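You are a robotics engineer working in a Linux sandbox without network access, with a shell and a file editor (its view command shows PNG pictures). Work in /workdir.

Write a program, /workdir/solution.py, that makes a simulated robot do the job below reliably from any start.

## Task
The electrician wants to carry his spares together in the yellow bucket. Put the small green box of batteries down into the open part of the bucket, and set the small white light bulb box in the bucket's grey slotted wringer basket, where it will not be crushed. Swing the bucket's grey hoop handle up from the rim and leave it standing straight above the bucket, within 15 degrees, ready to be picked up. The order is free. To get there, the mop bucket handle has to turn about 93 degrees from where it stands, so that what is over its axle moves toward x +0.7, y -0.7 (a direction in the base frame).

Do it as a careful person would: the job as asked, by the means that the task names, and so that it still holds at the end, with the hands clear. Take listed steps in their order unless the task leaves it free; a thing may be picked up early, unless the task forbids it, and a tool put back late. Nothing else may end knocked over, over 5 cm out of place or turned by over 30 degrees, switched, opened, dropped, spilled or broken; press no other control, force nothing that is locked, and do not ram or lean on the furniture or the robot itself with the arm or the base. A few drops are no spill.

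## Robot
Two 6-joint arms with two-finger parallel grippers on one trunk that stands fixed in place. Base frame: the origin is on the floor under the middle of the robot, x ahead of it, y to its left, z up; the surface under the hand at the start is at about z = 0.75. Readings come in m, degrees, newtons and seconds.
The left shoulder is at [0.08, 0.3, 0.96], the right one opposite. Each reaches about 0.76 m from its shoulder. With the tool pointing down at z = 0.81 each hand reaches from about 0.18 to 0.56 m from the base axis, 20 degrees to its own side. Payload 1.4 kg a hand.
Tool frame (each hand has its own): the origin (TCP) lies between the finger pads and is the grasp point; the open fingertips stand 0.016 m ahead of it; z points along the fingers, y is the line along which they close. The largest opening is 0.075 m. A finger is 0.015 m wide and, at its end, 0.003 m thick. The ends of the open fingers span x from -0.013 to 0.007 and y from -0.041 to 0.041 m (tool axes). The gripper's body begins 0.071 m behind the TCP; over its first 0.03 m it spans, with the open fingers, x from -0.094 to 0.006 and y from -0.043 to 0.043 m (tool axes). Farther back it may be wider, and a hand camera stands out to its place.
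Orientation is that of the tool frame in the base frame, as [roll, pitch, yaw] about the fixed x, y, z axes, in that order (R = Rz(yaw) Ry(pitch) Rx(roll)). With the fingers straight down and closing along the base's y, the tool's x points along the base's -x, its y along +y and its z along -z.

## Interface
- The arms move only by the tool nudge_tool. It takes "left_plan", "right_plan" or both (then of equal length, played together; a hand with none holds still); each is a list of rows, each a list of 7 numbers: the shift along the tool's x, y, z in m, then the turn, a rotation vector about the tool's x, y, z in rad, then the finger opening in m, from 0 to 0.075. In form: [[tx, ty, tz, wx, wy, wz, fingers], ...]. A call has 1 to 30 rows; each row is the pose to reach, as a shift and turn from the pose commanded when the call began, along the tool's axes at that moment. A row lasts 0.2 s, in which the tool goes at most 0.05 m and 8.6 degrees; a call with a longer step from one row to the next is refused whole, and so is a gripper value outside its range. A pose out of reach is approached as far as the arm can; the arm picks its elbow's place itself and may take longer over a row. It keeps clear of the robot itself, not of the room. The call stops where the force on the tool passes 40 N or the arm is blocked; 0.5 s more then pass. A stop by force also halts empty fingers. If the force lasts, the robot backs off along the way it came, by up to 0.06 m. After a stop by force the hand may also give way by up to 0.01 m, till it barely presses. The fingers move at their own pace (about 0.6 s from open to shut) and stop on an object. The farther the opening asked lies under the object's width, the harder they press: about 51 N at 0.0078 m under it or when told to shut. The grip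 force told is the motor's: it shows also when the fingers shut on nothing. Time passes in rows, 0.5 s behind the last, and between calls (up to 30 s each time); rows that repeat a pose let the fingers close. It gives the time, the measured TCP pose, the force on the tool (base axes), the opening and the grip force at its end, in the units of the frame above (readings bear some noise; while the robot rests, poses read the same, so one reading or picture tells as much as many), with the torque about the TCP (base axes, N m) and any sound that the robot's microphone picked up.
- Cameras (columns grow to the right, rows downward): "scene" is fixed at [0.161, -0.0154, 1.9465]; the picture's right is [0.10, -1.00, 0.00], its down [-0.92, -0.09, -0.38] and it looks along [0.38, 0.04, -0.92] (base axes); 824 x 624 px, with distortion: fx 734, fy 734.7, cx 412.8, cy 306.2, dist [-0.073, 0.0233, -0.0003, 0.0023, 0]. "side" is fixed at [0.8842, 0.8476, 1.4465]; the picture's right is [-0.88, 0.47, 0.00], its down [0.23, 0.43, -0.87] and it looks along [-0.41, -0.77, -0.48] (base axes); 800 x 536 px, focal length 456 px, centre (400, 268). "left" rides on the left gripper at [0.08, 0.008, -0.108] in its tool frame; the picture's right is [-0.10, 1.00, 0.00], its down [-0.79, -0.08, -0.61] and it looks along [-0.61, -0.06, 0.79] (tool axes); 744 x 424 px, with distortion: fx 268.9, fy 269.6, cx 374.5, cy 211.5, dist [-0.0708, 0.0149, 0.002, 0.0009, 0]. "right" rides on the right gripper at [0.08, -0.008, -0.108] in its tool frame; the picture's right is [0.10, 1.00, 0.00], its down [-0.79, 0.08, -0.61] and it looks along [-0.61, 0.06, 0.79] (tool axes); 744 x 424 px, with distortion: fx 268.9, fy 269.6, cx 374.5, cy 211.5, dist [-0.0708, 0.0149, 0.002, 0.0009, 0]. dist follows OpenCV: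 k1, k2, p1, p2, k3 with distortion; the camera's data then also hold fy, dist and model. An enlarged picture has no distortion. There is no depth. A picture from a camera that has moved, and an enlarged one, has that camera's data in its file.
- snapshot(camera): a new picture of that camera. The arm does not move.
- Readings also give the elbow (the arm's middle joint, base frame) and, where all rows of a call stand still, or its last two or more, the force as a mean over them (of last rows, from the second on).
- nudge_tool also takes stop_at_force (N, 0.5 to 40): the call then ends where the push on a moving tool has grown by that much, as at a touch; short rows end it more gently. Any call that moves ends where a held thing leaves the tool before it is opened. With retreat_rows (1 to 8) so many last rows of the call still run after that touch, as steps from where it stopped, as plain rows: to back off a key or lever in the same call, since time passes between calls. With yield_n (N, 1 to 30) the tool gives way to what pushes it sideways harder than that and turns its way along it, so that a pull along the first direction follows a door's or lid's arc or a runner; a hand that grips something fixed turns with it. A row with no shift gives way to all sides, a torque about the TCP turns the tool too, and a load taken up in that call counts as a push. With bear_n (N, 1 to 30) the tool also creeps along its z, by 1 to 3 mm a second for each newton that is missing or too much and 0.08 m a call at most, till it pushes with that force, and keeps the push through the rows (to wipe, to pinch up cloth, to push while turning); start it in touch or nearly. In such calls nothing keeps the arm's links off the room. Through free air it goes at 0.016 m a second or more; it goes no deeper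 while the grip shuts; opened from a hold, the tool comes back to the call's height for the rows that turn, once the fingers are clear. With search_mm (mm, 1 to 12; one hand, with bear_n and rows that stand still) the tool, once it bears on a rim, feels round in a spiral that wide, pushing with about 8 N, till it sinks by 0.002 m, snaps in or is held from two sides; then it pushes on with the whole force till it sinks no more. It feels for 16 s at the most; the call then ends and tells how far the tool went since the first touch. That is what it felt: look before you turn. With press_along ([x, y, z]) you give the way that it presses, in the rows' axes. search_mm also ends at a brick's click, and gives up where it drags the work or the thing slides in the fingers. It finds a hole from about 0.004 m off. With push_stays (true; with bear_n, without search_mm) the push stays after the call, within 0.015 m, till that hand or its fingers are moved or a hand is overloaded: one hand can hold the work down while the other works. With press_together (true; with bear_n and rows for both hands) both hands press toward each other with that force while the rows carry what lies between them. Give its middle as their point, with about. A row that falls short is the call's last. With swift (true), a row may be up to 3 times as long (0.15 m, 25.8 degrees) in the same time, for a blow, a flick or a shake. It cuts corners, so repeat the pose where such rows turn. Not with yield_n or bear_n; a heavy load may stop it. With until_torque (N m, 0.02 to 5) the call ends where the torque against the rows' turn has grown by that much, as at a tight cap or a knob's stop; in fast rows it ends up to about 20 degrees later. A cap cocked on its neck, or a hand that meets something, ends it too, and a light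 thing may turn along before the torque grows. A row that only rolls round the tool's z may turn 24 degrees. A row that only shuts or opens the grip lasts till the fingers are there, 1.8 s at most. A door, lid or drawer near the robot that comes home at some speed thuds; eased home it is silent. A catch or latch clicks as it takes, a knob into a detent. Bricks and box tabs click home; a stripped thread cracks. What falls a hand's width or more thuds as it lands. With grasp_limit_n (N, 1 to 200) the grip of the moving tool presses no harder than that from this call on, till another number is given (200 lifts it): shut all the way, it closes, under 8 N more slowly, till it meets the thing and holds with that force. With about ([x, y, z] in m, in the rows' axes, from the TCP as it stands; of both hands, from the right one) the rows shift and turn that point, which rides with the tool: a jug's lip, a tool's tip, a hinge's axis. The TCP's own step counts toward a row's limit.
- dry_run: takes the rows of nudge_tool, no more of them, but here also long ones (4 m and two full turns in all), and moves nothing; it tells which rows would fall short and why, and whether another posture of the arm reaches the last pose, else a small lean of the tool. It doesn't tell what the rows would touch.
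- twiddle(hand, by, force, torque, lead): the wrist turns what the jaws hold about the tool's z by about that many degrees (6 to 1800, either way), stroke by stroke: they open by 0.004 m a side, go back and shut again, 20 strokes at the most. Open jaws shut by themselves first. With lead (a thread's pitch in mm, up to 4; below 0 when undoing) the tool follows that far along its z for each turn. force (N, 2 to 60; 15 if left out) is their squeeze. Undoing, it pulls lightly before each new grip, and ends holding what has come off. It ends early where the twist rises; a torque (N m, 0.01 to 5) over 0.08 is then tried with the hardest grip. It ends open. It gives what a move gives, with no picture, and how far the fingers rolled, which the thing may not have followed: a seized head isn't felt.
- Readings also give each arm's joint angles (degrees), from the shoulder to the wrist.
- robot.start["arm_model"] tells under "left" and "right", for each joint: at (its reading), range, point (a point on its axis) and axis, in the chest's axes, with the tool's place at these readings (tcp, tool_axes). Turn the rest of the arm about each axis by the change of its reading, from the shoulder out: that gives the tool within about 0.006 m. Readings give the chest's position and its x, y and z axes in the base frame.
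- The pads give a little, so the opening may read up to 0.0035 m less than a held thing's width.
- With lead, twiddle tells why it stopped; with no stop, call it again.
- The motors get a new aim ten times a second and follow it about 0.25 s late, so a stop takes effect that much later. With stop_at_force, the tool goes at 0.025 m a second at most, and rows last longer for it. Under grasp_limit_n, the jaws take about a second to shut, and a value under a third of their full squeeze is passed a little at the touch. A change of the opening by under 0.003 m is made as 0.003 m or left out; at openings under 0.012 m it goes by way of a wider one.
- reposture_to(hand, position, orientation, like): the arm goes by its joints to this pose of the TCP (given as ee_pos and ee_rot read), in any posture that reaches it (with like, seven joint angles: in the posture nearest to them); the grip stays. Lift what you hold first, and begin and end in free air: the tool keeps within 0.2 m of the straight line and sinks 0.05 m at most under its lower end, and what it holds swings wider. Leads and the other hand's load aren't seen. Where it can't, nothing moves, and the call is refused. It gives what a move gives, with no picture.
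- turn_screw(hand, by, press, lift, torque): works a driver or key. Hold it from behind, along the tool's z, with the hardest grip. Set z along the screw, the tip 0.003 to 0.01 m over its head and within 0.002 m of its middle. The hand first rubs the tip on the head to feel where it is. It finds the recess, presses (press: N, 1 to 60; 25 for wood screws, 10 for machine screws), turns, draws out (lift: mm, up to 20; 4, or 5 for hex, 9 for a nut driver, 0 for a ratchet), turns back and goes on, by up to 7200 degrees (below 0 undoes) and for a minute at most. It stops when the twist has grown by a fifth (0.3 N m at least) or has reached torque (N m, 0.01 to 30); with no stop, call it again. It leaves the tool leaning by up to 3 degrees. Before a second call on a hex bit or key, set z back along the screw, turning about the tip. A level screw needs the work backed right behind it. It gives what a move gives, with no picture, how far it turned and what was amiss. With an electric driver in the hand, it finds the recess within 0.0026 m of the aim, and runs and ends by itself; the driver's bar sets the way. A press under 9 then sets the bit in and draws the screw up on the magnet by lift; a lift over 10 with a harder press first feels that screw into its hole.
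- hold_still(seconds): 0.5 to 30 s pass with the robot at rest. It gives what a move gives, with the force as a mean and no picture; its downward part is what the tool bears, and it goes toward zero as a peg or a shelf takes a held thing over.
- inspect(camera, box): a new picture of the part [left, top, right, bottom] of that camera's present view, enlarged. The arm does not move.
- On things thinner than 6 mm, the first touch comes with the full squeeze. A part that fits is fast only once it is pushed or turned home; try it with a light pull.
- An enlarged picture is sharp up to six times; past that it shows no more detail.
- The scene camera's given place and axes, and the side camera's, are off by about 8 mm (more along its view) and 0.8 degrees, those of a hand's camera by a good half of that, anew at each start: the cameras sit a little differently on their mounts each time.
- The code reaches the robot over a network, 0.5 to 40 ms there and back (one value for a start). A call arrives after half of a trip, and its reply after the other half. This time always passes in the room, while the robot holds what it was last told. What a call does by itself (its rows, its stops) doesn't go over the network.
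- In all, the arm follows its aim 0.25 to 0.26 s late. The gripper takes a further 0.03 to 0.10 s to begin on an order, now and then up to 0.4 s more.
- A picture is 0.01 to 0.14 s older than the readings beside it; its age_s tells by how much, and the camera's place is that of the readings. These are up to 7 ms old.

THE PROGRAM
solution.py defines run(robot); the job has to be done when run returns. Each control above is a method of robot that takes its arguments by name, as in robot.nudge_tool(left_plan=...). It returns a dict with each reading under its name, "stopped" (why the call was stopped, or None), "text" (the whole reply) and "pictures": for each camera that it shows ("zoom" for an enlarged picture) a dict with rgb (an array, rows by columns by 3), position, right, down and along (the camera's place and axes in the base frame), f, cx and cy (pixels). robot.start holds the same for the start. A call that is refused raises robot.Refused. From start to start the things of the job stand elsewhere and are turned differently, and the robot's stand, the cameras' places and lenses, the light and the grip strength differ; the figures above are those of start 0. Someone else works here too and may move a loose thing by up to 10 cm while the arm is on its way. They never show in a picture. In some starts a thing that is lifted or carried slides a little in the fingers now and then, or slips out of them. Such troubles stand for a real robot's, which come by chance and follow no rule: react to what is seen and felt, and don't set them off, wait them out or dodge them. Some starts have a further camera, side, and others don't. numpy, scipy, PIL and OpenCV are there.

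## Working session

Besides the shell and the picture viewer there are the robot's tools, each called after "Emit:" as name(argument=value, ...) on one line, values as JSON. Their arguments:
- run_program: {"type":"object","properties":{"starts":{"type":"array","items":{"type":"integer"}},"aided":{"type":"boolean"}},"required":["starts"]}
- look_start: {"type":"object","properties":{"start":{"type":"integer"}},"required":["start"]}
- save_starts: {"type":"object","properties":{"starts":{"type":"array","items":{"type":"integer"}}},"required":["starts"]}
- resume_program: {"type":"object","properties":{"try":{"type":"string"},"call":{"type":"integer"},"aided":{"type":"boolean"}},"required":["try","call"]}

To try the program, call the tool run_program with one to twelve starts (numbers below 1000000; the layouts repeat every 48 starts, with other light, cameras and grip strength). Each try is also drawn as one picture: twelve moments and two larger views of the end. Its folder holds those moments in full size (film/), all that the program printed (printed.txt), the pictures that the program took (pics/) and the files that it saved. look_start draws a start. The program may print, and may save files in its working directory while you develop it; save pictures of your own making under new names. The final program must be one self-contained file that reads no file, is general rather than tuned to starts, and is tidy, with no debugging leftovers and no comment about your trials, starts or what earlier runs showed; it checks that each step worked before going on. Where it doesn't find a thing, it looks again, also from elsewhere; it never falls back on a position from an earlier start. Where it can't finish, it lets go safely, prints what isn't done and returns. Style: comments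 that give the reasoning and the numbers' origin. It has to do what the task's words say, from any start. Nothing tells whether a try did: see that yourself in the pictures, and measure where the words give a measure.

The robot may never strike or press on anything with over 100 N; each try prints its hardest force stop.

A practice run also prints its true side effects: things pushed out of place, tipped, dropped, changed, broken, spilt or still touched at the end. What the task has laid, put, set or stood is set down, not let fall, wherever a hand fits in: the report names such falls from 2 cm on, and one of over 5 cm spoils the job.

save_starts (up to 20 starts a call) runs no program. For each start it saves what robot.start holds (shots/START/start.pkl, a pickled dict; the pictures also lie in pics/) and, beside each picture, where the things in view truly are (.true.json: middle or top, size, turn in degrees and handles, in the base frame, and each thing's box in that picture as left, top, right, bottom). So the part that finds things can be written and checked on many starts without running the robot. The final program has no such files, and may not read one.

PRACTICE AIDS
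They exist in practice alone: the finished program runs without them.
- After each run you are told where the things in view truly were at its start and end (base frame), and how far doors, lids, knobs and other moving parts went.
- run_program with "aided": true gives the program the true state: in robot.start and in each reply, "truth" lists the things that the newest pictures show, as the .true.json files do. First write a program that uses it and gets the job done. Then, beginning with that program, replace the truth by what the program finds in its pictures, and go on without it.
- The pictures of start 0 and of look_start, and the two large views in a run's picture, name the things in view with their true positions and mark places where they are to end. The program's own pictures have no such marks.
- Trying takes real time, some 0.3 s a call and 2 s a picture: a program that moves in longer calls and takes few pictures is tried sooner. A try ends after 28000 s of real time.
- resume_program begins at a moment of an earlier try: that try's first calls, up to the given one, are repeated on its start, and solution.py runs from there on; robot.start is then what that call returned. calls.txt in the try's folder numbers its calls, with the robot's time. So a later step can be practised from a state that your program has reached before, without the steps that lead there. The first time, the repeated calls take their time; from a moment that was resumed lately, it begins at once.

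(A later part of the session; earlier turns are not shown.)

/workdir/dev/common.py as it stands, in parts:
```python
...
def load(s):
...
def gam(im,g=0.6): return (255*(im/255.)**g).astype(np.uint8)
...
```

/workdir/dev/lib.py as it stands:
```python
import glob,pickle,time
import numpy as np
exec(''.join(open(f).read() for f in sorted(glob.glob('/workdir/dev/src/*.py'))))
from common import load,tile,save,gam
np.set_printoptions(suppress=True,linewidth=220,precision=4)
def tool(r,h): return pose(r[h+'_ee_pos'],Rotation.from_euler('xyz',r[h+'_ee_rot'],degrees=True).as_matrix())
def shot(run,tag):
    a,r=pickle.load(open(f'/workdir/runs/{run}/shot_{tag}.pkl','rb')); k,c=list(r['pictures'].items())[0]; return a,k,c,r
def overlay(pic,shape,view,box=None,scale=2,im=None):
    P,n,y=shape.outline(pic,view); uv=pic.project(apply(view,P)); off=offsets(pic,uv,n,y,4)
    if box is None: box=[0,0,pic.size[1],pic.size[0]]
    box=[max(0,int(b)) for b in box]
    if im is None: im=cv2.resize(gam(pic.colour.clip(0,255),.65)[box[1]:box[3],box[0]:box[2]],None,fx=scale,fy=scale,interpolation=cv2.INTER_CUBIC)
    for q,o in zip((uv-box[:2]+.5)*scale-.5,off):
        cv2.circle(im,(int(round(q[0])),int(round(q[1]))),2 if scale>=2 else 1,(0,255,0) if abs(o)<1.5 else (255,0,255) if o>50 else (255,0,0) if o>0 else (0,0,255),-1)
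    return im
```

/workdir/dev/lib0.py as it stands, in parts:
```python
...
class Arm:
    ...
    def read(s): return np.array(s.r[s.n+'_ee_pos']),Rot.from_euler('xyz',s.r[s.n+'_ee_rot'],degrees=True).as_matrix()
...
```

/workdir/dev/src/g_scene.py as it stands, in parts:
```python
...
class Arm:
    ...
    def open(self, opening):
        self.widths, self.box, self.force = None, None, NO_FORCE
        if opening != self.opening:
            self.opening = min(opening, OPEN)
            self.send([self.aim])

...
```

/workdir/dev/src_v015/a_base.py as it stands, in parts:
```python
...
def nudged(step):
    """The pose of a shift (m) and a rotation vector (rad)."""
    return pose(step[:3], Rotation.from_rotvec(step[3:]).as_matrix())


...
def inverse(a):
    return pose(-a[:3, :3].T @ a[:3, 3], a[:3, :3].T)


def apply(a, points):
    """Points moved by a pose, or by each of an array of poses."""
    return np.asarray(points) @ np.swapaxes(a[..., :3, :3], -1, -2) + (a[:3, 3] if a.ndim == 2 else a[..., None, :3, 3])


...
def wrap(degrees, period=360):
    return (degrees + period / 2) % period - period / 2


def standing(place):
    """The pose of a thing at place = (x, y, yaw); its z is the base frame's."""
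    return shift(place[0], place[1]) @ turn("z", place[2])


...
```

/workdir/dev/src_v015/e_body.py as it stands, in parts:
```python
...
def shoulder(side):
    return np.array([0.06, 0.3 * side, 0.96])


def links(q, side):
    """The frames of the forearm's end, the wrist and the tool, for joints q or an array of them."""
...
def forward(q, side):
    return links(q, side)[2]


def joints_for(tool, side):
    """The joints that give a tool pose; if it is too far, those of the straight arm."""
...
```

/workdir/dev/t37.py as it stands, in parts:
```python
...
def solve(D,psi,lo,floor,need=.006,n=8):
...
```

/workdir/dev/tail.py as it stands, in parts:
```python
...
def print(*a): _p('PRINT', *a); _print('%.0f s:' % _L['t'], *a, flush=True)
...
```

```bash
cd /workdir/runs; for k in 10 20 36 4; do echo == $k; grep -v "follow\|measure_bucket\| open \|EXP a\|EXP rep\|handle\|find_b\|attempt\|PRINT real" 017_start$k/trace.txt | cut -c1-200 | sed 's/ up \[[^]]*\]//; s/believed.*true/true/'; done
```

```text
== 10
  21.2 #10   line_up_battery 
  21.2 #12    enlarged 8: [(0.69, [0.791, 0.41, 0.78]), (0.52, [0.796, 0.381, 0.78]), (0.39, [0.772, 0.426, 0.78])] true ([0.792, 0.392, 0.78], -81.0, 0)
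  25.7 #14    close_up [0.8026 0.3978 0.7815] yaw 98.4 like 0.71 true ([0.792, 0.392, 0.78], -81.0, 0)
  30.0 #16     close_up [0.8036 0.4027 0.7818] yaw 98.3 like 0.52 true ([0.792, 0.392, 0.78], -81.0, 0)
  33.1 #17     push R 0.751 askew -90 tool [0.776  0.4633 0.788 ] az 1 tilt 75
  43.1 #22      EXP before let go ([0.796, 0.373, 0.78], -74.0, 0)
  49.9 #26    close_up [0.8106 0.3778 0.7824] yaw 102.5 like 0.66 true ([0.796, 0.373, 0.78], -74.0, 0)
  55.4 #28     close_up [0.7977 0.3787 0.7844] yaw 104.5 like 0.56 true ([0.796, 0.373, 0.78], -74.0, 0)
  58.7 #29     push R 0.742 askew -82 tool [0.7657 0.4399 0.7919] az -8 tilt 70
  68.6 #34      EXP before let go ([0.797, 0.364, 0.78], -69.0, 0)
  75.2 #38    close_up [0.81   0.3698 0.7819] yaw 110.4 like 0.65 true ([0.797, 0.364, 0.78], -69.0, 0)
  80.5 #40     close_up [0.8092 0.3736 0.7809] yaw 110.1 like 0.55 true ([0.797, 0.364, 0.78], -69.0, 0)
  83.6 #41     push R 0.753 askew -76 tool [0.7718 0.4311 0.7896] az -1 tilt 65
  93.0 #46      EXP before let go ([0.808, 0.334, 0.78], -44.0, 0)
 100.2 #50    close_up [0.8166 0.3392 0.7831] yaw 137.3 like 0.70 true ([0.808, 0.334, 0.78], -44.0, 0)
 103.5 #52     close_up [0.8157 0.3422 0.7849] yaw 137.3 like 0.72 true ([0.808, 0.334, 0.78], -44.0, 0)
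 105.4 #53     twist R 0.757 askew -46 tool [0.7894 0.3576 0.8109] az -10 tilt 68
 114.5 #57      grip (12.0, np.float64(0.032), 0.06999999999999999) True w 0.0444
 118.7 #59      EXP before let go ([0.796, 0.334, 0.78], 6.0, 0)
 123.9 #63    close_up [0.8056 0.3422 0.7825] yaw 7.0 like 0.81 true ([0.796, 0.334, 0.78], 6.0, 0)
 123.9 #63   pick 
 126.4 #65    close_up [0.8051 0.3418 0.7835] yaw 6.6 like 0.81 true ([0.796, 0.334, 0.78], 6.0, 0)
 128.7 #67     close_up [0.8056 0.3391 0.7846] yaw 7.3 like 0.82 true ([0.796, 0.334, 0.78], 6.0, 0)
 130.3 #68     lift R 0.747 askew 4 tool [0.7778 0.3357 0.7886] az 4 tilt 60
 138.5 #71      grip (20, np.float64(0.032), np.float64(0.045)) True w 0.0402
 142.3 #74   in_hand step [ 0. -0. -0.  0.  0.  0.] like 0.46 true ([0.788, 0.332, 0.871], 5.0, 1)
 142.3 #74   put_back 
 142.3 #75    in_hand step [ 0. -0. -0.  0.  0.  0.] like 0.49 true ([0.789, 0.332, 0.874], 5.0, 1)
 159.2 #83  END ([0.792, 0.392, 0.78], -3.0, 0)
== 20
  21.4 #10   line_up_battery 
  21.4 #12    enlarged 24: [(0.66, [0.77, 0.411, 0.78]), (0.46, [0.751, 0.404, 0.78]), (0.42, [0.755, 0.428, 0.78])] true ([0.767, 0.409, 0.78], -72.0, 0)
  26.2 #14    close_up [0.7743 0.4054 0.7793] yaw 105.8 like 0.68 true ([0.767, 0.409, 0.78], -72.0, 0)
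  30.6 #16     close_up [0.7703 0.4075 0.78  ] yaw 107.4 like 0.52 true ([0.767, 0.409, 0.78], -72.0, 0)
  36.4 #19     push R 0.718 askew -81 tool [0.7369 0.4687 0.7887] az -12 tilt 65
  46.3 #24      EXP before let go ([0.773, 0.393, 0.78], -66.0, 0)
  53.2 #28    close_up [0.7804 0.3888 0.7813] yaw 112.0 like 0.66 true ([0.773, 0.393, 0.78], -66.0, 0)
  56.3 #30     close_up [0.7781 0.3894 0.7792] yaw 113.5 like 0.68 true ([0.773, 0.393, 0.78], -66.0, 0)
  59.7 #32     twist R 0.724 askew -74 tool [0.76   0.4069 0.8052] az -21 tilt 66
  69.5 #36      grip (12.0, np.float64(0.032), 0.06999999999999999) True w 0.0403
  75.1 #38      EXP before let go ([0.784, 0.403, 0.78], 18.0, 0)
  80.0 #42    close_up [0.788  0.402  0.7811] yaw 18.4 like 0.73 true ([0.784, 0.403, 0.78], 18.0, 0)
  80.0 #42   pick 
  82.5 #44    close_up [0.7877 0.4014 0.7804] yaw 18.0 like 0.75 true ([0.784, 0.403, 0.78], 18.0, 0)
  84.5 #46     close_up [0.7877 0.3965 0.782 ] yaw 16.5 like 0.79 true ([0.784, 0.403, 0.78], 18.0, 0)
  86.2 #47     lift R 0.734 askew 9 tool [0.7609 0.3888 0.786 ] az 13 tilt 60
  92.0 #51      EXP before let go ([0.784, 0.403, 0.78], 18.0, 0)
  95.8 #54    close_up [0.788  0.4011 0.7817] yaw 18.0 like 0.76 true ([0.784, 0.403, 0.78], 18.0, 0)
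  97.8 #56     close_up [0.7874 0.3968 0.7836] yaw 17.3 like 0.76 true ([0.784, 0.403, 0.78], 18.0, 0)
  99.5 #57     lift R 0.734 askew 10 tool [0.7606 0.3887 0.7876] az 14 tilt 60
 108.5 #61      grip (20, np.float64(0.032), np.float64(0.045)) True w 0.0400
 112.3 #64   in_hand step [-0. -0.  0.  0.  0.  0.] like 0.43 true ([0.78, 0.399, 0.88], 16.0, 1)
 112.3 #64   put_back 
 112.3 #65    in_hand step [-0. -0.  0.  0.  0.  0.] like 0.43 true ([0.78, 0.399, 0.88], 16.0, 1)
 126.7 #73  END ([0.772, 0.411, 0.78], -1.0, 0)
== 36
  22.8 #10   line_up_battery 
  22.8 #12    enlarged 8: [(0.66, [0.799, 0.384, 0.78]), (0.44, [0.787, 0.369, 0.78]), (0.43, [0.789, 0.407, 0.78])] true ([0.79, 0.388, 0.78], -106.0, 0)
  27.4 #14    close_up [0.798  0.3805 0.7815] yaw 74.2 like 0.68 true ([0.79, 0.388, 0.78], -106.0, 0)
  30.9 #16     close_up [0.7309 0.3166 0.7832] yaw 92.3 like 0.63 true ([0.726, 0.328, 0.78], -109.0, 0)
  34.8 #18    close_up [0.7284 0.3245 0.783 ] yaw 70.8 like 0.72 true ([0.726, 0.328, 0.78], -109.0, 0)
  38.4 #20     close_up [0.7271 0.3221 0.7836] yaw 70.0 like 0.66 true ([0.726, 0.328, 0.78], -109.0, 0)
  41.4 #22     twist R 0.667 askew 68 tool [0.7157 0.299  0.7876] az 46 tilt 60
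  50.2 #26      grip (12.0, np.float64(0.032), 0.06999999999999999) True w 0.0410
  57.5 #29      EXP before let go ([0.732, 0.321, 0.78], 171.0, 0)
  62.9 #33    close_up [0.7363 0.3135 0.7826] yaw -9.4 like 0.80 true ([0.732, 0.321, 0.78], 171.0, 0)
  62.9 #33   pick 
  65.2 #35    close_up [0.7361 0.3138 0.7813] yaw -9.4 like 0.76 true ([0.732, 0.321, 0.78], 171.0, 0)
  67.2 #37     close_up [0.7352 0.3164 0.7828] yaw -9.2 like 0.79 true ([0.732, 0.321, 0.78], 171.0, 0)
  70.1 #39     lift R 0.675 askew -11 tool [0.7076 0.3206 0.7868] az -6 tilt 60
  75.1 #41      grip (20, np.float64(0.032), np.float64(0.045)) True w 0.0410
  79.0 #44   in_hand step [ 0. -0.  0.  0.  0.  0.] like 0.48 true ([0.726, 0.323, 0.875], 171.0, 2)
  79.0 #44   put_back 
  79.0 #45    in_hand step [ 0. -0.  0.  0.  0.  0.] like 0.48 true ([0.726, 0.323, 0.875], 171.0, 2)
  93.7 #52  END ([0.799, 0.386, 0.78], -179.0, 0)
== 4
  22.2 #10   line_up_battery 
  22.2 #12    enlarged 24: [(0.66, [0.773, 0.401, 0.78]), (0.49, [0.768, 0.399, 0.78]), (0.47, [0.767, 0.425, 0.78])] true ([0.763, 0.397, 0.78], -54.0, 0)
  27.1 #14    close_up [0.7722 0.3954 0.779 ] yaw 123.9 like 0.67 true ([0.763, 0.397, 0.78], -54.0, 0)
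  29.9 #16     close_up [0.7689 0.3952 0.7796] yaw 125.1 like 0.76 true ([0.763, 0.397, 0.78], -54.0, 0)
  31.9 #17     twist R 0.715 askew -63 tool [0.7524 0.4097 0.7916] az -19 tilt 62
  38.4 #19      grip (12.0, np.float64(0.032), 0.06999999999999999) True w 0.0399
  43.5 #21      EXP before let go ([0.764, 0.403, 0.78], 20.0, 0)
  48.4 #25    close_up [0.7688 0.404  0.7817] yaw 19.6 like 0.78 true ([0.764, 0.403, 0.78], 20.0, 0)
  48.4 #25   pick 
  50.8 #27    close_up [0.7689 0.4037 0.7808] yaw 19.6 like 0.74 true ([0.764, 0.403, 0.78], 20.0, 0)
  52.9 #29     close_up [0.7684 0.3997 0.7812] yaw 17.7 like 0.80 true ([0.764, 0.403, 0.78], 20.0, 0)
  54.5 #30     lift R 0.715 askew 10 tool [0.7417 0.3914 0.7852] az 15 tilt 60
  60.4 #32      grip (20, np.float64(0.032), np.float64(0.045)) True w 0.0401
  64.4 #35   in_hand step [-0.0012 -0.0006 -0.001  -0.0058 -0.0079  0.0012] like 0.51 true ([0.758, 0.4, 0.875], 16.0, 0)
  64.4 #35   put_back 
  64.4 #36    in_hand step [0. 0. 0. 0. 0. 0.] like 0.52 true ([0.757, 0.4, 0.876], 16.0, 0)
  83.4 #44  END ([0.771, 0.399, 0.78], -1.0, 0)
```

```bash
cd /workdir/dev; export OMP_NUM_THREADS=1; grep -n "snapshot" ../runs/017_start7/calls.txt | sed -n 1,24p | cut -c1-90; ls ../runs/017_start7/pics | grep left.png | tr '\n' ' '; echo; ls ../runs/017_start20/pics | grep left.png | tr '\n' ' '; echo; sed -n '/push R/,/handle load/p' ../runs/017_start7/trace.txt | grep -v open | cut -c1-200; sed -n '/push R/,/handle load/p' ../runs/017_start20/trace.txt | grep -v open | cut -c1-200
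```

```text
3:3 8.0 s snapshot
5:5 13.4 s snapshot
7:7 15.8 s snapshot
9:9 19.1 s snapshot
11:11 22.4 s snapshot
15:15 27.6 s snapshot
17:17 32.3 s snapshot
24:24 48.0 s snapshot
28:28 56.0 s snapshot
30:30 60.3 s snapshot
36:36 73.3 s snapshot
40:40 80.4 s snapshot
42:42 84.8 s snapshot
48:48 98.2 s snapshot
52:52 105.8 s snapshot
54:54 110.1 s snapshot
60:60 122.7 s snapshot
64:64 130.0 s snapshot
66:66 133.3 s snapshot
71:71 145.6 s snapshot
75:75 151.3 s snapshot
77:77 154.3 s snapshot
84:84 167.3 s snapshot
85:85 167.5 s snapshot
000_left.png 007_left.png 009_left.png 012_left.png 019_left.png 021_left.png 031_left.png 036_left.png 038_left.png 046_left.png 052_left.png 054_left.png 062_left.png 068_left.png 070_left.png 078_left.png 083_left.png 085_left.png 091_left.png 096_left.png 098_left.png 107_left.png 108_left.png 
000_left.png 006_left.png 009_left.png 011_left.png 017_left.png 020_left.png 030_left.png 035_left.png 038_left.png 049_left.png 053_left.png 056_left.png 058_left.png 064_left.png 068_left.png 070_left.png 080_left.png 081_left.png 
  36.6 #19     push R 0.742 askew 68 tool [0.7834 0.4801 0.7868] az 9 tilt 75
  40.5 #21      follow l err [1.  0.6 3.1] 0.4deg sag [ -2.  -2. -10.] q [-19.  95.  28. -18.  81.  87.] F [-8.1, -3.4, 3.3] w 0.0000 f [ 0.   0.  -0.2]
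  43.0 #22      follow l err [-2.2  0.3 -9.1] 0.9deg sag [ 3. -1. 14.] q [-18.  91.  39. -24.  82.  88.] F [7.6, 3.5, -4.3] w 0.0000 f [ 0.   0.  -0.2]
  48.0 #23      follow l err [-2.7 -6.1 -8.5] 1.7deg sag [ 3. -1. 11.] q [-15.  76.  72. -42.  83.  88.] F [4.9, 1.6, -4.3] w 0.0000 f [-1.  -1.4  0. ]
  48.0 #24      EXP before let go ([0.78, 0.398, 0.78], -87.0, 0)
  49.9 #25      follow l err [-1.4 -0.4 -4. ] 0.6deg sag [ 1.  1. 10.] q [-16.  62.  91. -46.  83.  88.] F [5.2, 0.6, -2.7] w 0.0000 f [0. 0. 0.]
  49.9 #25    handle load 
  63.3 #31     push R 0.736 askew 85 tool [0.7669 0.4641 0.7878] az 1 tilt 65
  67.0 #33      follow l err [-0.3  0.4  3.3] 0.3deg sag [ -0.  -2. -10.] q [-20.  88.  33.  -5.  73.  82.] F [-5.6, -0.9, 1.5] w 0.0000 f [ 0.   0.  -0.2]
  68.7 #34      follow l err [-2.3 -0.3 -8.1] 0.9deg sag [ 4. -1. 13.] q [-19.  87.  37.  -7.  74.  82.] F [7.9, 2.6, -3.0] w 0.0000 f [ 0.   0.  -0.2]
  73.3 #35      follow l err [-3.8 -6.7 -8.3] 2.0deg sag [ 4. -1. 12.] q [-15.  73.  67. -23.  76.  84.] F [7.2, 1.9, -3.3] w 0.0000 f [-0.6 -1.6  0. ]
  73.3 #36      EXP before let go ([0.781, 0.38, 0.78], -80.0, 0)
  75.3 #37      follow l err [-1.1 -1.5 -4.3] 0.5deg sag [ 1.  3. 10.] q [-16.  58.  85. -25.  75.  83.] F [7.2, 2.1, -3.2] w 0.0000 f [0. 0. 0.]
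  75.3 #37    handle load 
  87.8 #43     push R 0.734 askew -88 tool [0.7636 0.4459 0.7866] az -8 tilt 70
  91.9 #45      follow l err [ 0.3 -0.1  2.6] 0.2deg sag [-1. -2. -9.] q [-21.  92.  30.  -9.  64.  80.] F [-14.2, -4.5, 4.6] w 0.0000 f [ 0.   0.  -0.2]
  93.6 #46      follow l err [-2.3 -0.  -7.3] 0.5deg sag [ 4. -1. 12.] q [-19.  91.  34. -12.  65.  80.] F [2.4, 1.4, -2.1] w 0.0000 f [ 0.   0.  -0.2]
  98.1 #47      follow l err [-3.5 -6.7 -7.2] 1.7deg sag [ 3. -1. 11.] q [-15.  77.  64. -28.  68.  82.] F [7.0, 2.6, -3.7] w 0.0000 f [-0.5 -1.7  0. ]
  98.1 #48      EXP before let go ([0.786, 0.359, 0.78], -73.0, 0)
 100.1 #49      follow l err [-1.5 -1.1 -4.7] 0.6deg sag [ 1.  2. 10.] q [-16.  62.  83. -31.  67.  81.] F [6.0, 0.8, -3.6] w 0.0000 f [0. 0. 0.]
 100.1 #49    handle load 
 113.2 #55     push R 0.737 askew -78 tool [0.7602 0.4236 0.7877] az -9 tilt 65
 116.8 #57      follow l err [0.3 1.2 2.9] 0.7deg sag [-1. -3. -9.] q [-19.  88.  33.  -4.  65.  77.] F [-9.0, -2.7, 2.9] w 0.0000 f [ 0.   0.  -0.2]
 118.5 #58      follow l err [-2.4 -0.1 -7.3] 0.7deg sag [ 0. -2. -3.] q [-17.  88.  34.  -4.  66.  78.] F [-4.2, -0.7, 2.2] w 0.0000 f [ 0.   0.  -0.2]
 122.7 #59      follow l err [ -4.8  -0.4 -11.1] 1.4deg sag [ 5. -8. 16.] q [-12.  77.  60. -18.  70.  81.] F [6.7, 3.3, -3.0] w 0.0000 f [-0.2 -1.7  0. ]
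 122.7 #60      EXP before let go ([0.79, 0.326, 0.78], -45.0, 0)
 124.7 #61      follow l err [-1.5 -1.  -5.5] 0.4deg sag [ 1.  2. 11.] q [-14.  61.  78. -21.  69.  80.] F [5.7, 0.5, -2.8] w 0.0000 f [0. 0. 0.]
 124.7 #61    handle load 
  36.4 #19     push R 0.718 askew -81 tool [0.7369 0.4687 0.7887] az -12 tilt 65
  40.0 #21      follow l err [1.3 0.3 3. ] 0.2deg sag [-2. -2. -9.] q [-24.  90.  28.   2.  57.  73.] F [-1.1, 0.4, 0.8] w 0.0000 f [ 0.   0.  -0.2]
  41.8 #22      follow l err [-2.  -1.1 -7. ] 0.7deg sag [ 4.  0. 12.] q [-23.  89.  32.  -0.  58.  73.] F [-0.2, 1.2, -1.2] w 0.0000 f [ 0.   0.  -0.2]
  46.3 #23      follow l err [-3.  -7.4 -7.4] 1.6deg sag [ 3. -0. 12.] q [-18.  75.  61. -17.  62.  76.] F [7.2, 2.2, -2.9] w 0.0000 f [-0.2 -1.7  0. ]
  46.3 #24      EXP before let go ([0.773, 0.393, 0.78], -66.0, 0)
  48.3 #25      follow l err [-1.5 -1.  -4.8] 0.4deg sag [ 1.  2. 10.] q [-20.  61.  78. -18.  60.  75.] F [10.2, 3.3, -3.8] w 0.0000 f [0. 0. 0.]
  48.3 #25    handle load 
```

```bash
cd /workdir/dev; python - <<'E'
import cv2,numpy as np
from common import gam
fs=['017_start7/pics/054_left.png','017_start7/pics/062_left.png','017_start7/pics/070_left.png','017_start7/pics/078_left.png','017_start20/pics/020_left.png','017_start20/pics/030_left.png']
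ims=[gam(cv2.imread('../runs/'+f).astype(float),.7).astype(np.uint8) for f in fs]
cv2.imwrite('a.png',np.vstack([np.hstack(ims[i:i+2]) for i in (0,2,4)]))
E
```

```text
(no output)
```

View /workdir/dev/a.png

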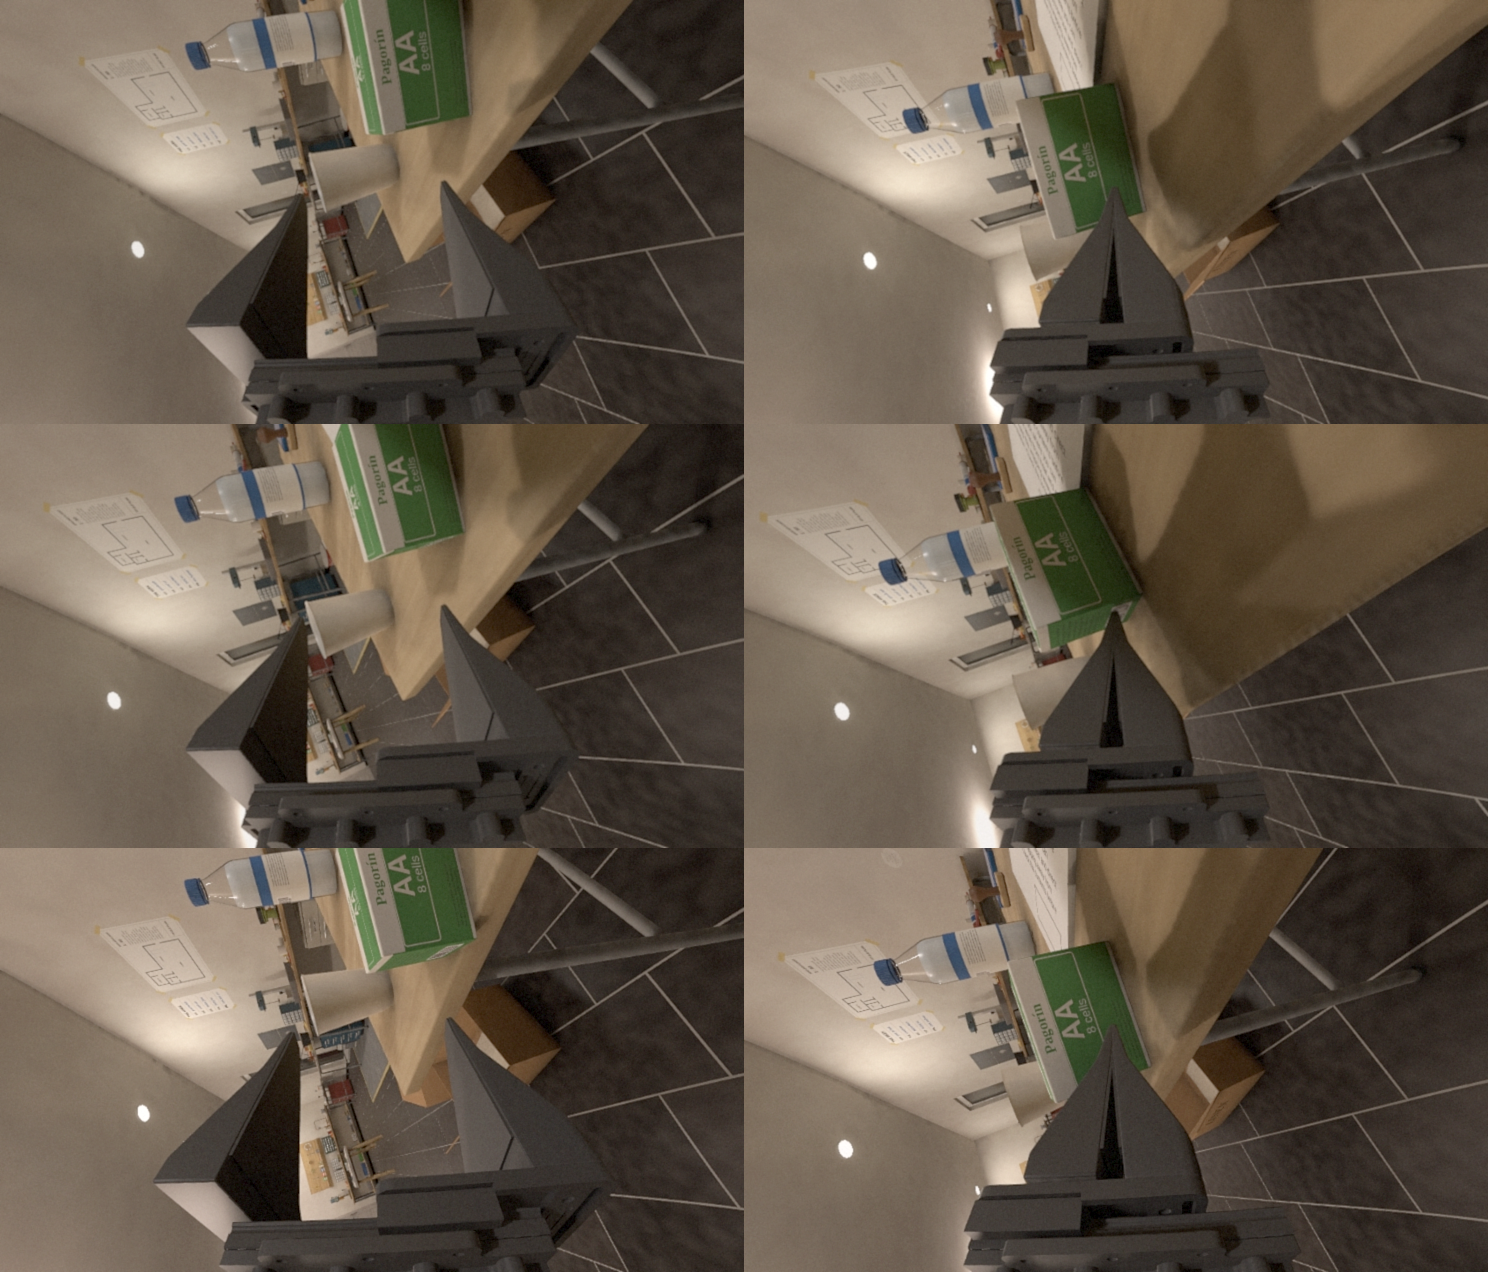

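```bash
cd /workdir/dev; export OMP_NUM_THREADS=1; cat > push2d.py <<'E'
import numpy as np
from itertools import product
def rot(a): c,s=np.cos(np.radians(a)),np.sin(np.radians(a)); return np.array([[c,-s],[s,c]])
def sim(yaw,tips,az,mu,c=.045):
    "box at 0 with its x (heading yaw, about -80) ahead; finger tip corner along tips, the edge running back from it along az; pushes toward -y"
    p=np.zeros(2); e=rot(az)[:,0]; nf=-rot(az)[:,1]
    path=np.vstack([np.linspace(a,b,int(np.linalg.norm(b-a)/.0004)+2)[1:] for a,b in zip(tips,tips[1:])]); last=tips[0]
    for t in path:
        v=t-last; last=t; R=rot(yaw); l=R.T@(t-p); con=None
        if abs(l[0])<.04 and abs(l[1])<.02:
            if l[0]+.04<l[1]+.02: con=(t,R[:,0],l[0]+.04)
            else: con=(t,R[:,1],l[1]+.02)
        k=p+R@[-.04,-.02]; d=-(k-t)@nf
        if (k-t)@e<0 and 0<d<.002 and (con is None or d>con[2]): con=(k,nf,d)
        if con is None: continue
        r,n,pen=con[0]-p,con[1],con[2]; tg=np.array([-n[1],n[0]]); rp=np.array([-r[1],r[0]]); A=np.eye(2)+np.outer(rp,rp)/c**2
        vp=n*pen+tg*(v@tg); f=np.linalg.solve(A,vp)
        if abs(f@tg)>mu*(f@n): f=n+mu*np.sign(f@tg)*tg; f=f*pen/((A@f)@n)
        p=p+f; yaw+=np.degrees(rp@f/c**2)
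    return p,yaw
def arc(yaw,depth,pivot,turn,err):
    touch=np.array([-.04,-.02+depth]); pv=np.array(pivot)
    return [rot(yaw)@q+err for q in [touch-[.016,0]]+[pv+rot(a)@(touch-pv) for a in np.linspace(0,turn,6)]]
if __name__=='__main__':
    for yaw,az in ((-102,9),(-87,1),(-80,-8),(-72,-12)):
        for mu in (.2,.5,.8,1.2):
            print(yaw,mu,' | '.join('%4.0f deg %4.0f %4.0f'%(y-yaw,*p*1e3) for p,y in (sim(yaw,arc(yaw,.016,(.039,.056),35,np.array([ex,0])),az,mu) for ex in (-.008,-.004,0,.004,.008))))
E
python push2d.py
```

```text
-102 0.2    3 deg   -0   -8 |    4 deg   -0  -11 |    6 deg   -0  -15 |    8 deg   -0  -19 |   11 deg   -1  -25
-102 0.5    5 deg   -2  -10 |    9 deg   -3  -15 |   19 deg   -6  -25 |   28 deg   -8  -34 |   28 deg   -9  -36
-102 0.8   12 deg   -5  -14 |   33 deg  -13  -32 |   33 deg  -14  -33 |   33 deg  -14  -35 |   32 deg  -14  -37
-102 1.2   37 deg  -17  -31 |   36 deg  -17  -32 |   36 deg  -17  -34 |   35 deg  -17  -36 |   34 deg  -18  -38
-87 0.2    7 deg   -1  -10 |   12 deg   -1  -18 |   26 deg   -2  -36 |   21 deg    0  -39 |   19 deg   -1  -42
-87 0.5   20 deg   -5  -22 |   30 deg   -6  -35 |   29 deg   -7  -38 |   27 deg   -8  -42 |   24 deg  -10  -45
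-87 0.8   35 deg  -10  -34 |   34 deg  -11  -37 |   32 deg  -12  -41 |   29 deg  -13  -45 |   26 deg  -14  -48
-87 1.2   36 deg  -11  -34 |   34 deg  -11  -38 |   32 deg  -12  -41 |   29 deg  -13  -45 |   26 deg  -14  -48
-80 0.2    6 deg    0   -8 |   29 deg    0  -34 |   26 deg    3  -36 |   21 deg    5  -39 |   19 deg    5  -43
-80 0.5   32 deg   -3  -32 |   30 deg   -1  -35 |   29 deg   -2  -39 |   27 deg   -3  -43 |   24 deg   -4  -47
-80 0.8   35 deg   -6  -34 |   34 deg   -6  -38 |   32 deg   -7  -42 |   30 deg   -7  -46 |   26 deg   -8  -50
-80 1.2   35 deg   -7  -34 |   34 deg   -6  -38 |   32 deg   -7  -42 |   30 deg   -7  -46 |   26 deg   -8  -50
-72 0.2   32 deg    0  -30 |   29 deg    4  -33 |   26 deg    7  -35 |   21 deg   11  -38 |   19 deg   11  -43
-72 0.5   31 deg    1  -31 |   30 deg    3  -34 |   29 deg    3  -39 |   27 deg    3  -43 |   24 deg    3  -48
-72 0.8   34 deg   -1  -33 |   34 deg   -1  -38 |   32 deg   -1  -43 |   30 deg   -0  -47 |   26 deg   -1  -51
-72 1.2   34 deg   -1  -33 |   34 deg   -1  -38 |   32 deg   -1  -43 |   30 deg   -0  -47 |   26 deg   -1  -51
```

```bash
cd /workdir/dev; export OMP_NUM_THREADS=1; cat > t46.py <<'E'
from push2d import *
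res=[]
for depth,pv,turn,az in product((.016,.02,.024),((.039,.056),(.03,.065),(.05,.056),(.03,.05),(.02,.06)),(35,45),(-7,-21)):
    out=np.array([(y-yaw,*p*1e3) for yaw in (-90,-80,-70) for mu in (.15,.35) for ex in (-.01,-.005,0,.005) for p,y in [sim(yaw,arc(yaw,depth,pv,turn,np.array([ex,0])),az,mu)]])
    res.append((np.sort(out[:,0])[:4].mean(),'%s %s %s az %d: turn min %.0f mean %.0f max %.0f  x mean %.0f max %.0f  y mean %.0f min %.0f'%(depth,pv,turn,az,out[:,0].min(),out[:,0].mean(),out[:,0].max(),out[:,1].mean(),out[:,1].max(),out[:,2].mean(),out[:,2].min())))
for r in sorted(res)[::-1][:16]: print(r[1])
print([r[1] for r in res if r[1].startswith('0.016 (0.039, 0.056) 35')])
E
time python t46.py; python - <<'E'
from lib import *
for k in (7,36,11,28,10,20,39,47,0,17):
    st,tr=load(k); F=standing(np.r_[tr['mop bucket']['centre'][:2],45.]); u,v,_=apply(inverse(F),tr['battery box']['centre']); print(k,'u %.3f v %.3f edge %.3f yaw %.0f'%(u,v,.152+.13*(u+.1)-v,wrap(tr['battery box']['yaw'],180)))
E
```

```text
0.016 (0.03, 0.065) 45 az -21: turn min 26 mean 35 max 42  x mean 8 max 23  y mean -51 min -63
0.016 (0.03, 0.05) 45 az -21: turn min 24 mean 32 max 39  x mean 3 max 18  y mean -41 min -51
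0.02 (0.03, 0.065) 45 az -21: turn min 22 mean 30 max 38  x mean 7 max 21  y mean -52 min -63
0.016 (0.02, 0.06) 45 az -21: turn min 21 mean 29 max 36  x mean 9 max 21  y mean -49 min -60
0.016 (0.03, 0.065) 45 az -7: turn min 7 mean 33 max 42  x mean 8 max 23  y mean -50 min -63
0.02 (0.039, 0.056) 45 az -21: turn min 7 mean 32 max 41  x mean 2 max 16  y mean -43 min -54
0.016 (0.03, 0.065) 35 az -21: turn min 19 mean 26 max 32  x mean 4 max 16  y mean -40 min -49
0.02 (0.03, 0.065) 45 az -7: turn min 11 mean 29 max 37  x mean 8 max 21  y mean -51 min -63
0.016 (0.039, 0.056) 45 az -21: turn min 5 mean 35 max 44  x mean 2 max 15  y mean -41 min -53
0.016 (0.02, 0.06) 45 az -7: turn min 9 mean 28 max 36  x mean 9 max 21  y mean -48 min -60
0.024 (0.05, 0.056) 45 az -21: turn min 7 mean 32 max 42  x mean -1 max 13  y mean -42 min -52
0.024 (0.03, 0.05) 45 az -21: turn min 17 mean 24 max 31  x mean 3 max 15  y mean -42 min -51
0.024 (0.039, 0.056) 45 az -21: turn min 8 mean 28 max 36  x mean 3 max 17  y mean -44 min -55
0.02 (0.03, 0.05) 45 az -21: turn min 9 mean 27 max 35  x mean 3 max 16  y mean -41 min -51
0.024 (0.03, 0.065) 45 az -21: turn min 17 mean 26 max 34  x mean 6 max 19  y mean -53 min -63
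0.016 (0.039, 0.056) 35 az -21: turn min 8 mean 27 max 34  x mean -0 max 12  y mean -34 min -42
['0.016 (0.039, 0.056) 35 az -7: turn min 2 mean 20 max 33  x mean 1 max 12  y mean -29 min -42', '0.016 (0.039, 0.056) 35 az -21: turn min 8 mean 27 max 34  x mean -0 max 12  y mean -34 min -42']
7 u 0.406 v 0.164 edge 0.054 yaw 78
36 u 0.442 v 0.141 edge 0.082 yaw 74
11 u 0.374 v 0.117 edge 0.097 yaw 76
28 u 0.443 v 0.162 edge 0.061 yaw 82
10 u 0.446 v 0.142 edge 0.081 yaw -81
20 u 0.390 v 0.172 edge 0.044 yaw -72
39 u 0.355 v 0.141 edge 0.070 yaw 71
47 u 0.424 v 0.150 edge 0.070 yaw 86
0 u 0.385 v 0.132 edge 0.083 yaw 65
17 u 0.345 v 0.148 edge 0.061 yaw 65
real	0m9.802s
user	0m9.729s
sys	0m0.008s
```

```bash
cd /workdir/runs; sed -n '/lift R/,/put_back/p' 017_start20/trace.txt | grep -v "open\|close_up" | cut -c1-190; sed -n '/twist R/,/put_back/p' 017_start10/trace.txt | grep -v "open\|close_up" | cut -c1-190;  sed -n '/put_back/,/attempt/p' 017_start7/trace.txt | grep -v "open\|close_up" | cut -c1-190
```

```text
  86.2 #47     lift R 0.734 askew 9 tool [0.7609 0.3888 0.786 ] az 13 tilt 60
  89.3 #48      follow l err [ 2.1 -0.9  5.7] 1.0deg sag [-2.  3. -8.] q [-6. 78. 42. -0. 96.  4.] F [-10.5, -1.5, 2.7] w 0.0750 f [0.  0.  0.1]
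  90.6 #49      follow l err [1.7 0.5 4.6] 0.7deg sag [ -3.   3. -10.] q [-6. 78. 41.  1. 97.  4.] F [5.1, -0.2, -0.5] w 0.0750 f [ 0.   0.  -0.2]
  92.0 #50      follow l err [ -5.4  -0.8 -11.3] 1.3deg sag [-1.  2. -3.] q [-6. 78. 43.  0. 96.  4.] F [-8.3, -1.8, 2.2] w 0.0750 f [0.  0.  0.3]
  92.0 #51      EXP before let go ([0.784, 0.403, 0.78], 18.0, 0)
  94.0 #52      follow l err [-1.2 -0.8 -6.9] 0.8deg sag [ 2. -1. 13.] q [-5. 62. 64. -4. 97.  4.] F [8.0, 1.8, -0.9] w 0.0750 f [0. 0. 0.]
  94.0 #52    handle load 
  95.8 #53    follow l err [ 2.2 -0.5 -1.4] 0.6deg sag [-1.  2. 11.] q [-8. 56. 53. 25. 90.  0.] F [5.5, 0.6, -1.0] w 0.0750 f [0.  0.  0.1]
  95.8 #54    handle battery box
  97.8 #55     follow l err [-0.9  0.1 -3.4] 0.4deg sag [ 2. -1. 10.] q [ -5.  56.  75. -10.  99.   5.] F [7.5, 1.3, -2.4] w 0.0750 f [0.  0.  0.3]
  99.5 #57     follow l err [-0.3 -2.2 -3.3] 0.2deg sag [ 2. -1. 11.] q [ -5.  55.  76. -11.  98.   5.] F [0.1, -0.2, 0.1] w 0.0750 f [0.  0.  0.6]
  99.5 #57     lift R 0.734 askew 10 tool [0.7606 0.3887 0.7876] az 14 tilt 60
 102.7 #58      follow l err [ 2.4 -1.   5.8] 1.0deg sag [-2.  3. -8.] q [-6. 78. 42.  0. 97.  4.] F [-10.8, -1.1, -0.1] w 0.0750 f [0.  0.  0.2]
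 104.0 #59      follow l err [2.1 1.1 3.6] 0.7deg sag [-3.  3. -8.] q [-6. 78. 41.  1. 98.  4.] F [1.5, 0.1, 1.5] w 0.0750 f [ 0.   0.  -0.1]
 105.3 #60      follow l err [-1.9 -1.9 -5. ] 0.7deg sag [-3. -1. -8.] q [-6. 78. 41.  1. 97.  5.] F [-1.4, -0.3, 1.3] w 0.0750 f [0.  0.  0.3]
 108.5 #61      grip (20, np.float64(0.032), np.float64(0.045)) True w 0.0400
 110.8 #62      follow l err [-0.3 -0.2 -5.3] 0.3deg sag [11. -0. 34.] q [-5. 70. 48.  4. 97.  5.] F [9.3, 1.0, -5.1] w 0.0400 f [0.  0.  3.9]
 110.8 #62    handle load [-0.019   0.      0.0251] yaw 180.0 up [ 0.85 -0.   -0.53]
 112.3 #63   follow l err [ 3.9 -0.4  3. ] 1.2deg sag [ 8.  0. 36.] q [-5. 66. 43. 11. 98.  5.] F [4.5, 1.1, -3.4] w 0.0400 f [0.  0.  3.7]
 112.3 #64   in_hand step [-0. -0.  0.  0.  0.  0.] like 0.43 true ([0.78, 0.399, 0.88], 16.0, 1)
 112.3 #64   put_back 
 105.4 #53     twist R 0.757 askew -46 tool [0.7894 0.3576 0.8109] az -10 tilt 68
 108.9 #54      follow l err [2.4 1.3 8.7] 1.1deg sag [-1. -3. -8.] q [-8. 83. 30. -2. 74. -7.] F [-7.6, -1.0, 2.1] w 0.0749 f [0.  0.  0.3]
 110.2 #55      follow l err [2.4 1.5 6.7] 0.8deg sag [ -2.  -3. -11.] q [-8. 84. 29. -1. 74. -7.] F [7.1, 1.8, -0.5] w 0.0749 f [ 0.   0.  -0.2]
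 111.8 #56      follow l err [-1.2  1.1 -3.4] 0.6deg sag [-1. -3. -5.] q [-8. 84. 30. -1. 74. -6.] F [-15.4, -2.5, 2.3] w 0.0749 f [0.  0.  0.1]
 114.5 #57      grip (12.0, np.float64(0.032), 0.06999999999999999) True w 0.0444
 118.7 #58      follow l err [ 0.3  1.2 -1.4] 0.6deg sag [ 1. -3.  8.] q [  1.  71.  58. -16. 105.   6.] F [3.9, 0.5, -2.5] w 0.0419 f [0.  0.  0.1]
 118.7 #59      EXP before let go ([0.796, 0.334, 0.78], 6.0, 0)
 121.8 #61      follow l err [-1.  -0.  -5.8] 0.6deg sag [ 1. -1. 12.] q [  2.  57.  75. -19. 106.   6.] F [7.7, 0.4, -3.6] w 0.0749 f [0. 0. 0.]
 121.8 #61    handle load 
 123.9 #62    follow l err [-0.9  1.5 -5.7] 0.6deg sag [ 0. -0.  0.] q [-3. 67. 32. 37. 90. -0.] F [0.3, -0.1, -0.9] w 0.0749 f [0.  0.  0.4]
 123.9 #63   pick 
 126.4 #64    follow l err [-0.2  0.2 -3.7] 0.4deg sag [1. 1. 9.] q [-3. 61. 43. 31. 90. -0.] F [9.3, 0.3, 0.6] w 0.0749 f [0.  0.  0.3]
 126.4 #65    handle battery box
 128.7 #66     follow l err [-1.5 -0.1 -2.9] 0.4deg sag [ 3. -1. 10.] q [-3. 58. 71. -9. 91.  1.] F [7.0, 0.3, -2.4] w 0.0749 f [0.  0.  0.5]
 130.3 #68     follow l err [-0.3  0.4 -1.9] 0.2deg sag [ 5. -2. 15.] q [-2. 58. 71. -8. 92.  1.] F [-3.0, 0.1, -2.1] w 0.0749 f [0.  0.  0.6]
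 130.3 #68     lift R 0.747 askew 4 tool [0.7778 0.3357 0.7886] az 4 tilt 60
 134.0 #69      follow l err [2.2 2.3 6.9] 0.8deg sag [-2. -0. -9.] q [-3. 85. 27.  8. 92.  1.] F [-5.6, -1.1, 1.5] w 0.0749 f [0.  0.  0.1]
 135.3 #70      follow l err [-1.2 -1.1  0.6] 0.3deg sag [ -3.  -2. -13.] q [-2. 84. 29.  7. 91.  1.] F [-0.8, -0.4, 0.8] w 0.0749 f [0.  0.  0.1]
 138.5 #71      grip (20, np.float64(0.032), np.float64(0.045)) True w 0.0402
 140.8 #72      follow l err [ 0.5  0.  -5.6] 0.2deg sag [10. -2. 35.] q [-2. 75. 37. 10. 91.  0.] F [8.3, 0.0, -4.3] w 0.0402 f [0.  0.  3.9]
 140.8 #72    handle load [-0.0181  0.      0.0257] yaw 180.0 up [ 0.85 -0.   -0.53]
 142.3 #73   follow l err [ 1.  -1.  -5.3] 0.3deg sag [11. -1. 44.] q [-2. 74. 28. 19. 91.  0.] F [11.9, 1.1, -5.3] w 0.0402 f [0.  0.  4.3]
 142.3 #74   in_hand step [ 0. -0. -0.  0.  0.  0.] like 0.46 true ([0.788, 0.332, 0.871], 5.0, 1)
 142.3 #74   put_back 
 167.3 #84   put_back 
 167.3 #85    in_hand step [-0. -0.  0.  0.  0.  0.] like 0.39 true ([0.768, 0.329, 0.875], 13.0, 1)
 169.6 #86    follow l err [3.4 1.2 8.4] 1.0deg sag [ 8.  2. 15.] q [-10.  81.  29.  10.  85.  -3.] F [0.2, 0.5, 0.3] w 0.0403 f [0.  0.  3.4]
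 171.5 #87    follow l err [ 0.2 -2.3 -1.5] 0.3deg sag [ 9.  1. 16.] q [-10.  83.  30.   8.  85.  -3.] F [1.8, -0.3, -1.0] w 0.0403 f [0.  0.  3.5]
 173.3 #88    follow l err [1.6 1.4 8.8] 0.6deg sag [ -5.   2. -20.] q [-10.  84.  30.   6.  85.  -3.] F [-0.1, -0.2, 3.1] w 0.0400 f [0. 0. 0.]
 177.2 #90    follow l err [-1.7 -0.5 -4.3] 0.5deg sag [ 2.  2. 10.] q [-11.  58.  72.  -9.  84.  -3.] F [6.4, 1.4, -1.5] w 0.0749 f [0.  0.  0.3]
 177.2 #90  attempt exp True cpu 21
```

```bash
cd /workdir/dev; export OMP_NUM_THREADS=1; cat > t47.py <<'E'
from lib import *
rows=[]
for run in sorted(glob.glob('../runs/01[57]_*/log.pkl')):
    if '015_start41' in run: continue
    L=pickle.load(open(run,'rb')); mine=[]
    for a,b in zip(L,L[1:]):
        if a['name']=='reposture_to': break
        if a['name']!='nudge_tool' or not a['arms']: continue
        for h,s in(('left',1),('right',-1)):
            P=a['args'].get(h+'_plan')
            if not P or len(P)<5 or a['arms'][h]['box'] or b['arms'][h]['box'] or P[-1][6]<.035: continue
            T0=forward(a['arms'][h]['aim'],s); Q=np.array([joints_for(T0@nudged(np.array(r[:6])),s) for r in P]); read=b['arms'][h]['read']
            if np.abs(Q[-1]-b['arms'][h]['aim']).max()>.01: continue
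            d=Q[-1]-Q[max(0,len(Q)-8)]; dl=Q[-1]-Q[-3]; fw,wr,T=links(read,s); R=np.linalg.norm((wr[:3,3]-shoulder(s))[:2])
            mine.append((R,d,dl,Q[-1]-read,np.sin(np.radians(read[1]+read[2]-14)),np.sin(np.radians(read[1:4].sum()))))
    rows+=mine
    out=[]
    for j in range(6):
        x=[(r[3][j]*np.sign(r[1][j]),np.sign(r[1][j])) for r in mine if abs(r[1][j])>2.5 and r[1][j]*r[2][j]>0]; x=np.array(x)
        out.append('%.2f/%.2f'%(np.median(x[x[:,1]>0,0]),np.median(x[x[:,1]<0,0])))
    print(run[8:19],out)
for j in range(6):
    print('joint',j)
    for lo,hi in((0,.2),(.2,.3),(.3,.38),(.38,.45),(.45,.5),(.5,.6)):
        o=''
        for sg in(1,-1):
            x=np.array([r[3][j]*sg for r in rows if sg*r[1][j]>2.5 and r[1][j]*r[2][j]>0 and lo<r[0]<=hi]); o+='  %+d: n %3d %5.2f +- %.2f'%(sg,len(x),np.median(x) if len(x) else 0,x.std() if len(x) else 0)
        print('  R',lo,hi,o)
E
python t47.py 2>&1 | grep -v Warn
```

```text
015_start0/ ['0.24/0.14', '0.65/0.50', '0.56/0.57', '0.30/0.46', '0.42/0.34', '0.27/0.19']
015_start10 ['0.25/0.29', '0.38/0.46', '0.35/-0.10', '0.48/0.52', '0.32/0.53', '0.22/0.33']
015_start16 ['0.33/0.31', '0.43/0.68', '0.63/0.19', '0.27/0.64', '0.44/0.59', '0.33/0.38']
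015_start18 ['0.27/0.21', '0.63/0.38', '0.19/0.69', '0.66/0.38', '0.47/0.57', '0.36/0.27']
015_start22 ['0.23/0.08', '0.78/0.58', '0.27/0.51', '0.51/0.40', '0.32/0.20', '0.09/0.19']
015_start31 ['0.26/0.17', '0.68/0.66', '0.57/0.18', '0.48/0.50', '0.48/0.37', '0.24/0.29']
015_start36 ['0.32/0.25', '0.68/0.59', '0.35/0.54', '0.32/0.41', '0.21/0.32', '0.30/0.36']
017_start10 ['0.27/0.15', '0.88/0.65', '0.31/0.13', '0.24/0.48', '0.30/0.42', '0.29/0.32']
017_start11 ['0.23/0.18', '0.88/0.42', '0.32/-0.03', '-0.01/0.49', '0.19/0.31', '0.31/0.29']
017_start20 ['0.16/0.25', '0.98/0.86', '0.26/0.70', '0.77/0.38', '0.19/0.45', '0.26/0.35']
017_start36 ['0.26/0.27', '0.65/0.50', '0.34/0.23', '0.35/0.52', '0.22/0.35', '0.27/0.34']
017_start4/ ['0.40/0.16', '0.88/0.76', '0.66/0.87', '0.84/0.70', '0.35/0.35', '0.37/0.29']
017_start7/ ['0.27/0.23', '0.83/0.61', '0.38/0.48', '0.49/0.48', '0.32/0.36', '0.27/0.39']
joint 0
  R 0 0.2   +1: n   0  0.00 +- 0.00  -1: n   5  0.33 +- 0.26
  R 0.2 0.3   +1: n  14  0.39 +- 0.46  -1: n  78  0.15 +- 0.24
  R 0.3 0.38   +1: n  31  0.27 +- 0.15  -1: n  32  0.24 +- 0.14
  R 0.38 0.45   +1: n   6  0.31 +- 0.09  -1: n  12  0.21 +- 0.10
  R 0.45 0.5   +1: n   4  0.21 +- 0.13  -1: n   3  0.11 +- 0.07
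  R 0.5 0.6   +1: n  36  0.25 +- 0.09  -1: n  42  0.22 +- 0.08
joint 1
  R 0 0.2   +1: n   3  0.68 +- 0.31  -1: n   4  0.24 +- 0.24
  R 0.2 0.3   +1: n  34  0.40 +- 0.42  -1: n  69  0.42 +- 0.24
  R 0.3 0.38   +1: n  29  0.60 +- 0.44  -1: n  13  0.56 +- 0.29
  R 0.38 0.45   +1: n  12  0.62 +- 0.34  -1: n  11  0.70 +- 0.40
  R 0.45 0.5   +1: n  10  0.86 +- 0.30  -1: n  14  0.82 +- 0.28
  R 0.5 0.6   +1: n  90  0.84 +- 0.36  -1: n  29  0.97 +- 0.27
joint 2
  R 0 0.2   +1: n   9  0.59 +- 0.31  -1: n   0  0.00 +- 0.00
  R 0.2 0.3   +1: n  84  0.33 +- 0.42  -1: n  15  0.10 +- 0.44
  R 0.3 0.38   +1: n  34  0.34 +- 0.48  -1: n  41  0.50 +- 0.69
  R 0.38 0.45   +1: n  13  0.40 +- 0.40  -1: n  22  0.73 +- 0.62
  R 0.45 0.5   +1: n   6  0.28 +- 0.51  -1: n  12  0.51 +- 0.65
  R 0.5 0.6   +1: n  61  0.37 +- 0.35  -1: n  66  0.27 +- 0.91
joint 3
  R 0 0.2   +1: n   0  0.00 +- 0.00  -1: n   9  0.87 +- 0.40
  R 0.2 0.3   +1: n  23  0.58 +- 0.28  -1: n  72  0.49 +- 0.33
  R 0.3 0.38   +1: n  31  0.39 +- 0.48  -1: n  30  0.36 +- 0.34
  R 0.38 0.45   +1: n  10  0.45 +- 0.38  -1: n  14  0.42 +- 0.37
  R 0.45 0.5   +1: n   8  0.56 +- 0.48  -1: n   8  0.19 +- 0.46
  R 0.5 0.6   +1: n  74  0.34 +- 0.61  -1: n  70  0.49 +- 0.29
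joint 4
  R 0 0.2   +1: n   0  0.00 +- 0.00  -1: n   5  0.39 +- 0.21
  R 0.2 0.3   +1: n  30  0.23 +- 0.29  -1: n   2  0.39 +- 0.32
  R 0.3 0.38   +1: n  18  0.44 +- 0.23  -1: n  27  0.48 +- 0.19
  R 0.38 0.45   +1: n   8  0.29 +- 0.19  -1: n  10  0.50 +- 0.13
  R 0.45 0.5   +1: n   3  0.32 +- 0.06  -1: n   2  0.26 +- 0.02
  R 0.5 0.6   +1: n  38  0.34 +- 0.15  -1: n  44  0.36 +- 0.16
joint 5
  R 0 0.2   +1: n   0  0.00 +- 0.00  -1: n   5  0.43 +- 0.23
  R 0.2 0.3   +1: n   7  0.21 +- 0.14  -1: n  24  0.27 +- 0.13
  R 0.3 0.38   +1: n  33  0.27 +- 0.16  -1: n  23  0.30 +- 0.19
  R 0.38 0.45   +1: n  13  0.25 +- 0.19  -1: n   5  0.29 +- 0.31
  R 0.45 0.5   +1: n   2  0.23 +- 0.01  -1: n   7  0.32 +- 0.21
  R 0.5 0.6   +1: n  38  0.31 +- 0.14  -1: n  42  0.34 +- 0.14
```

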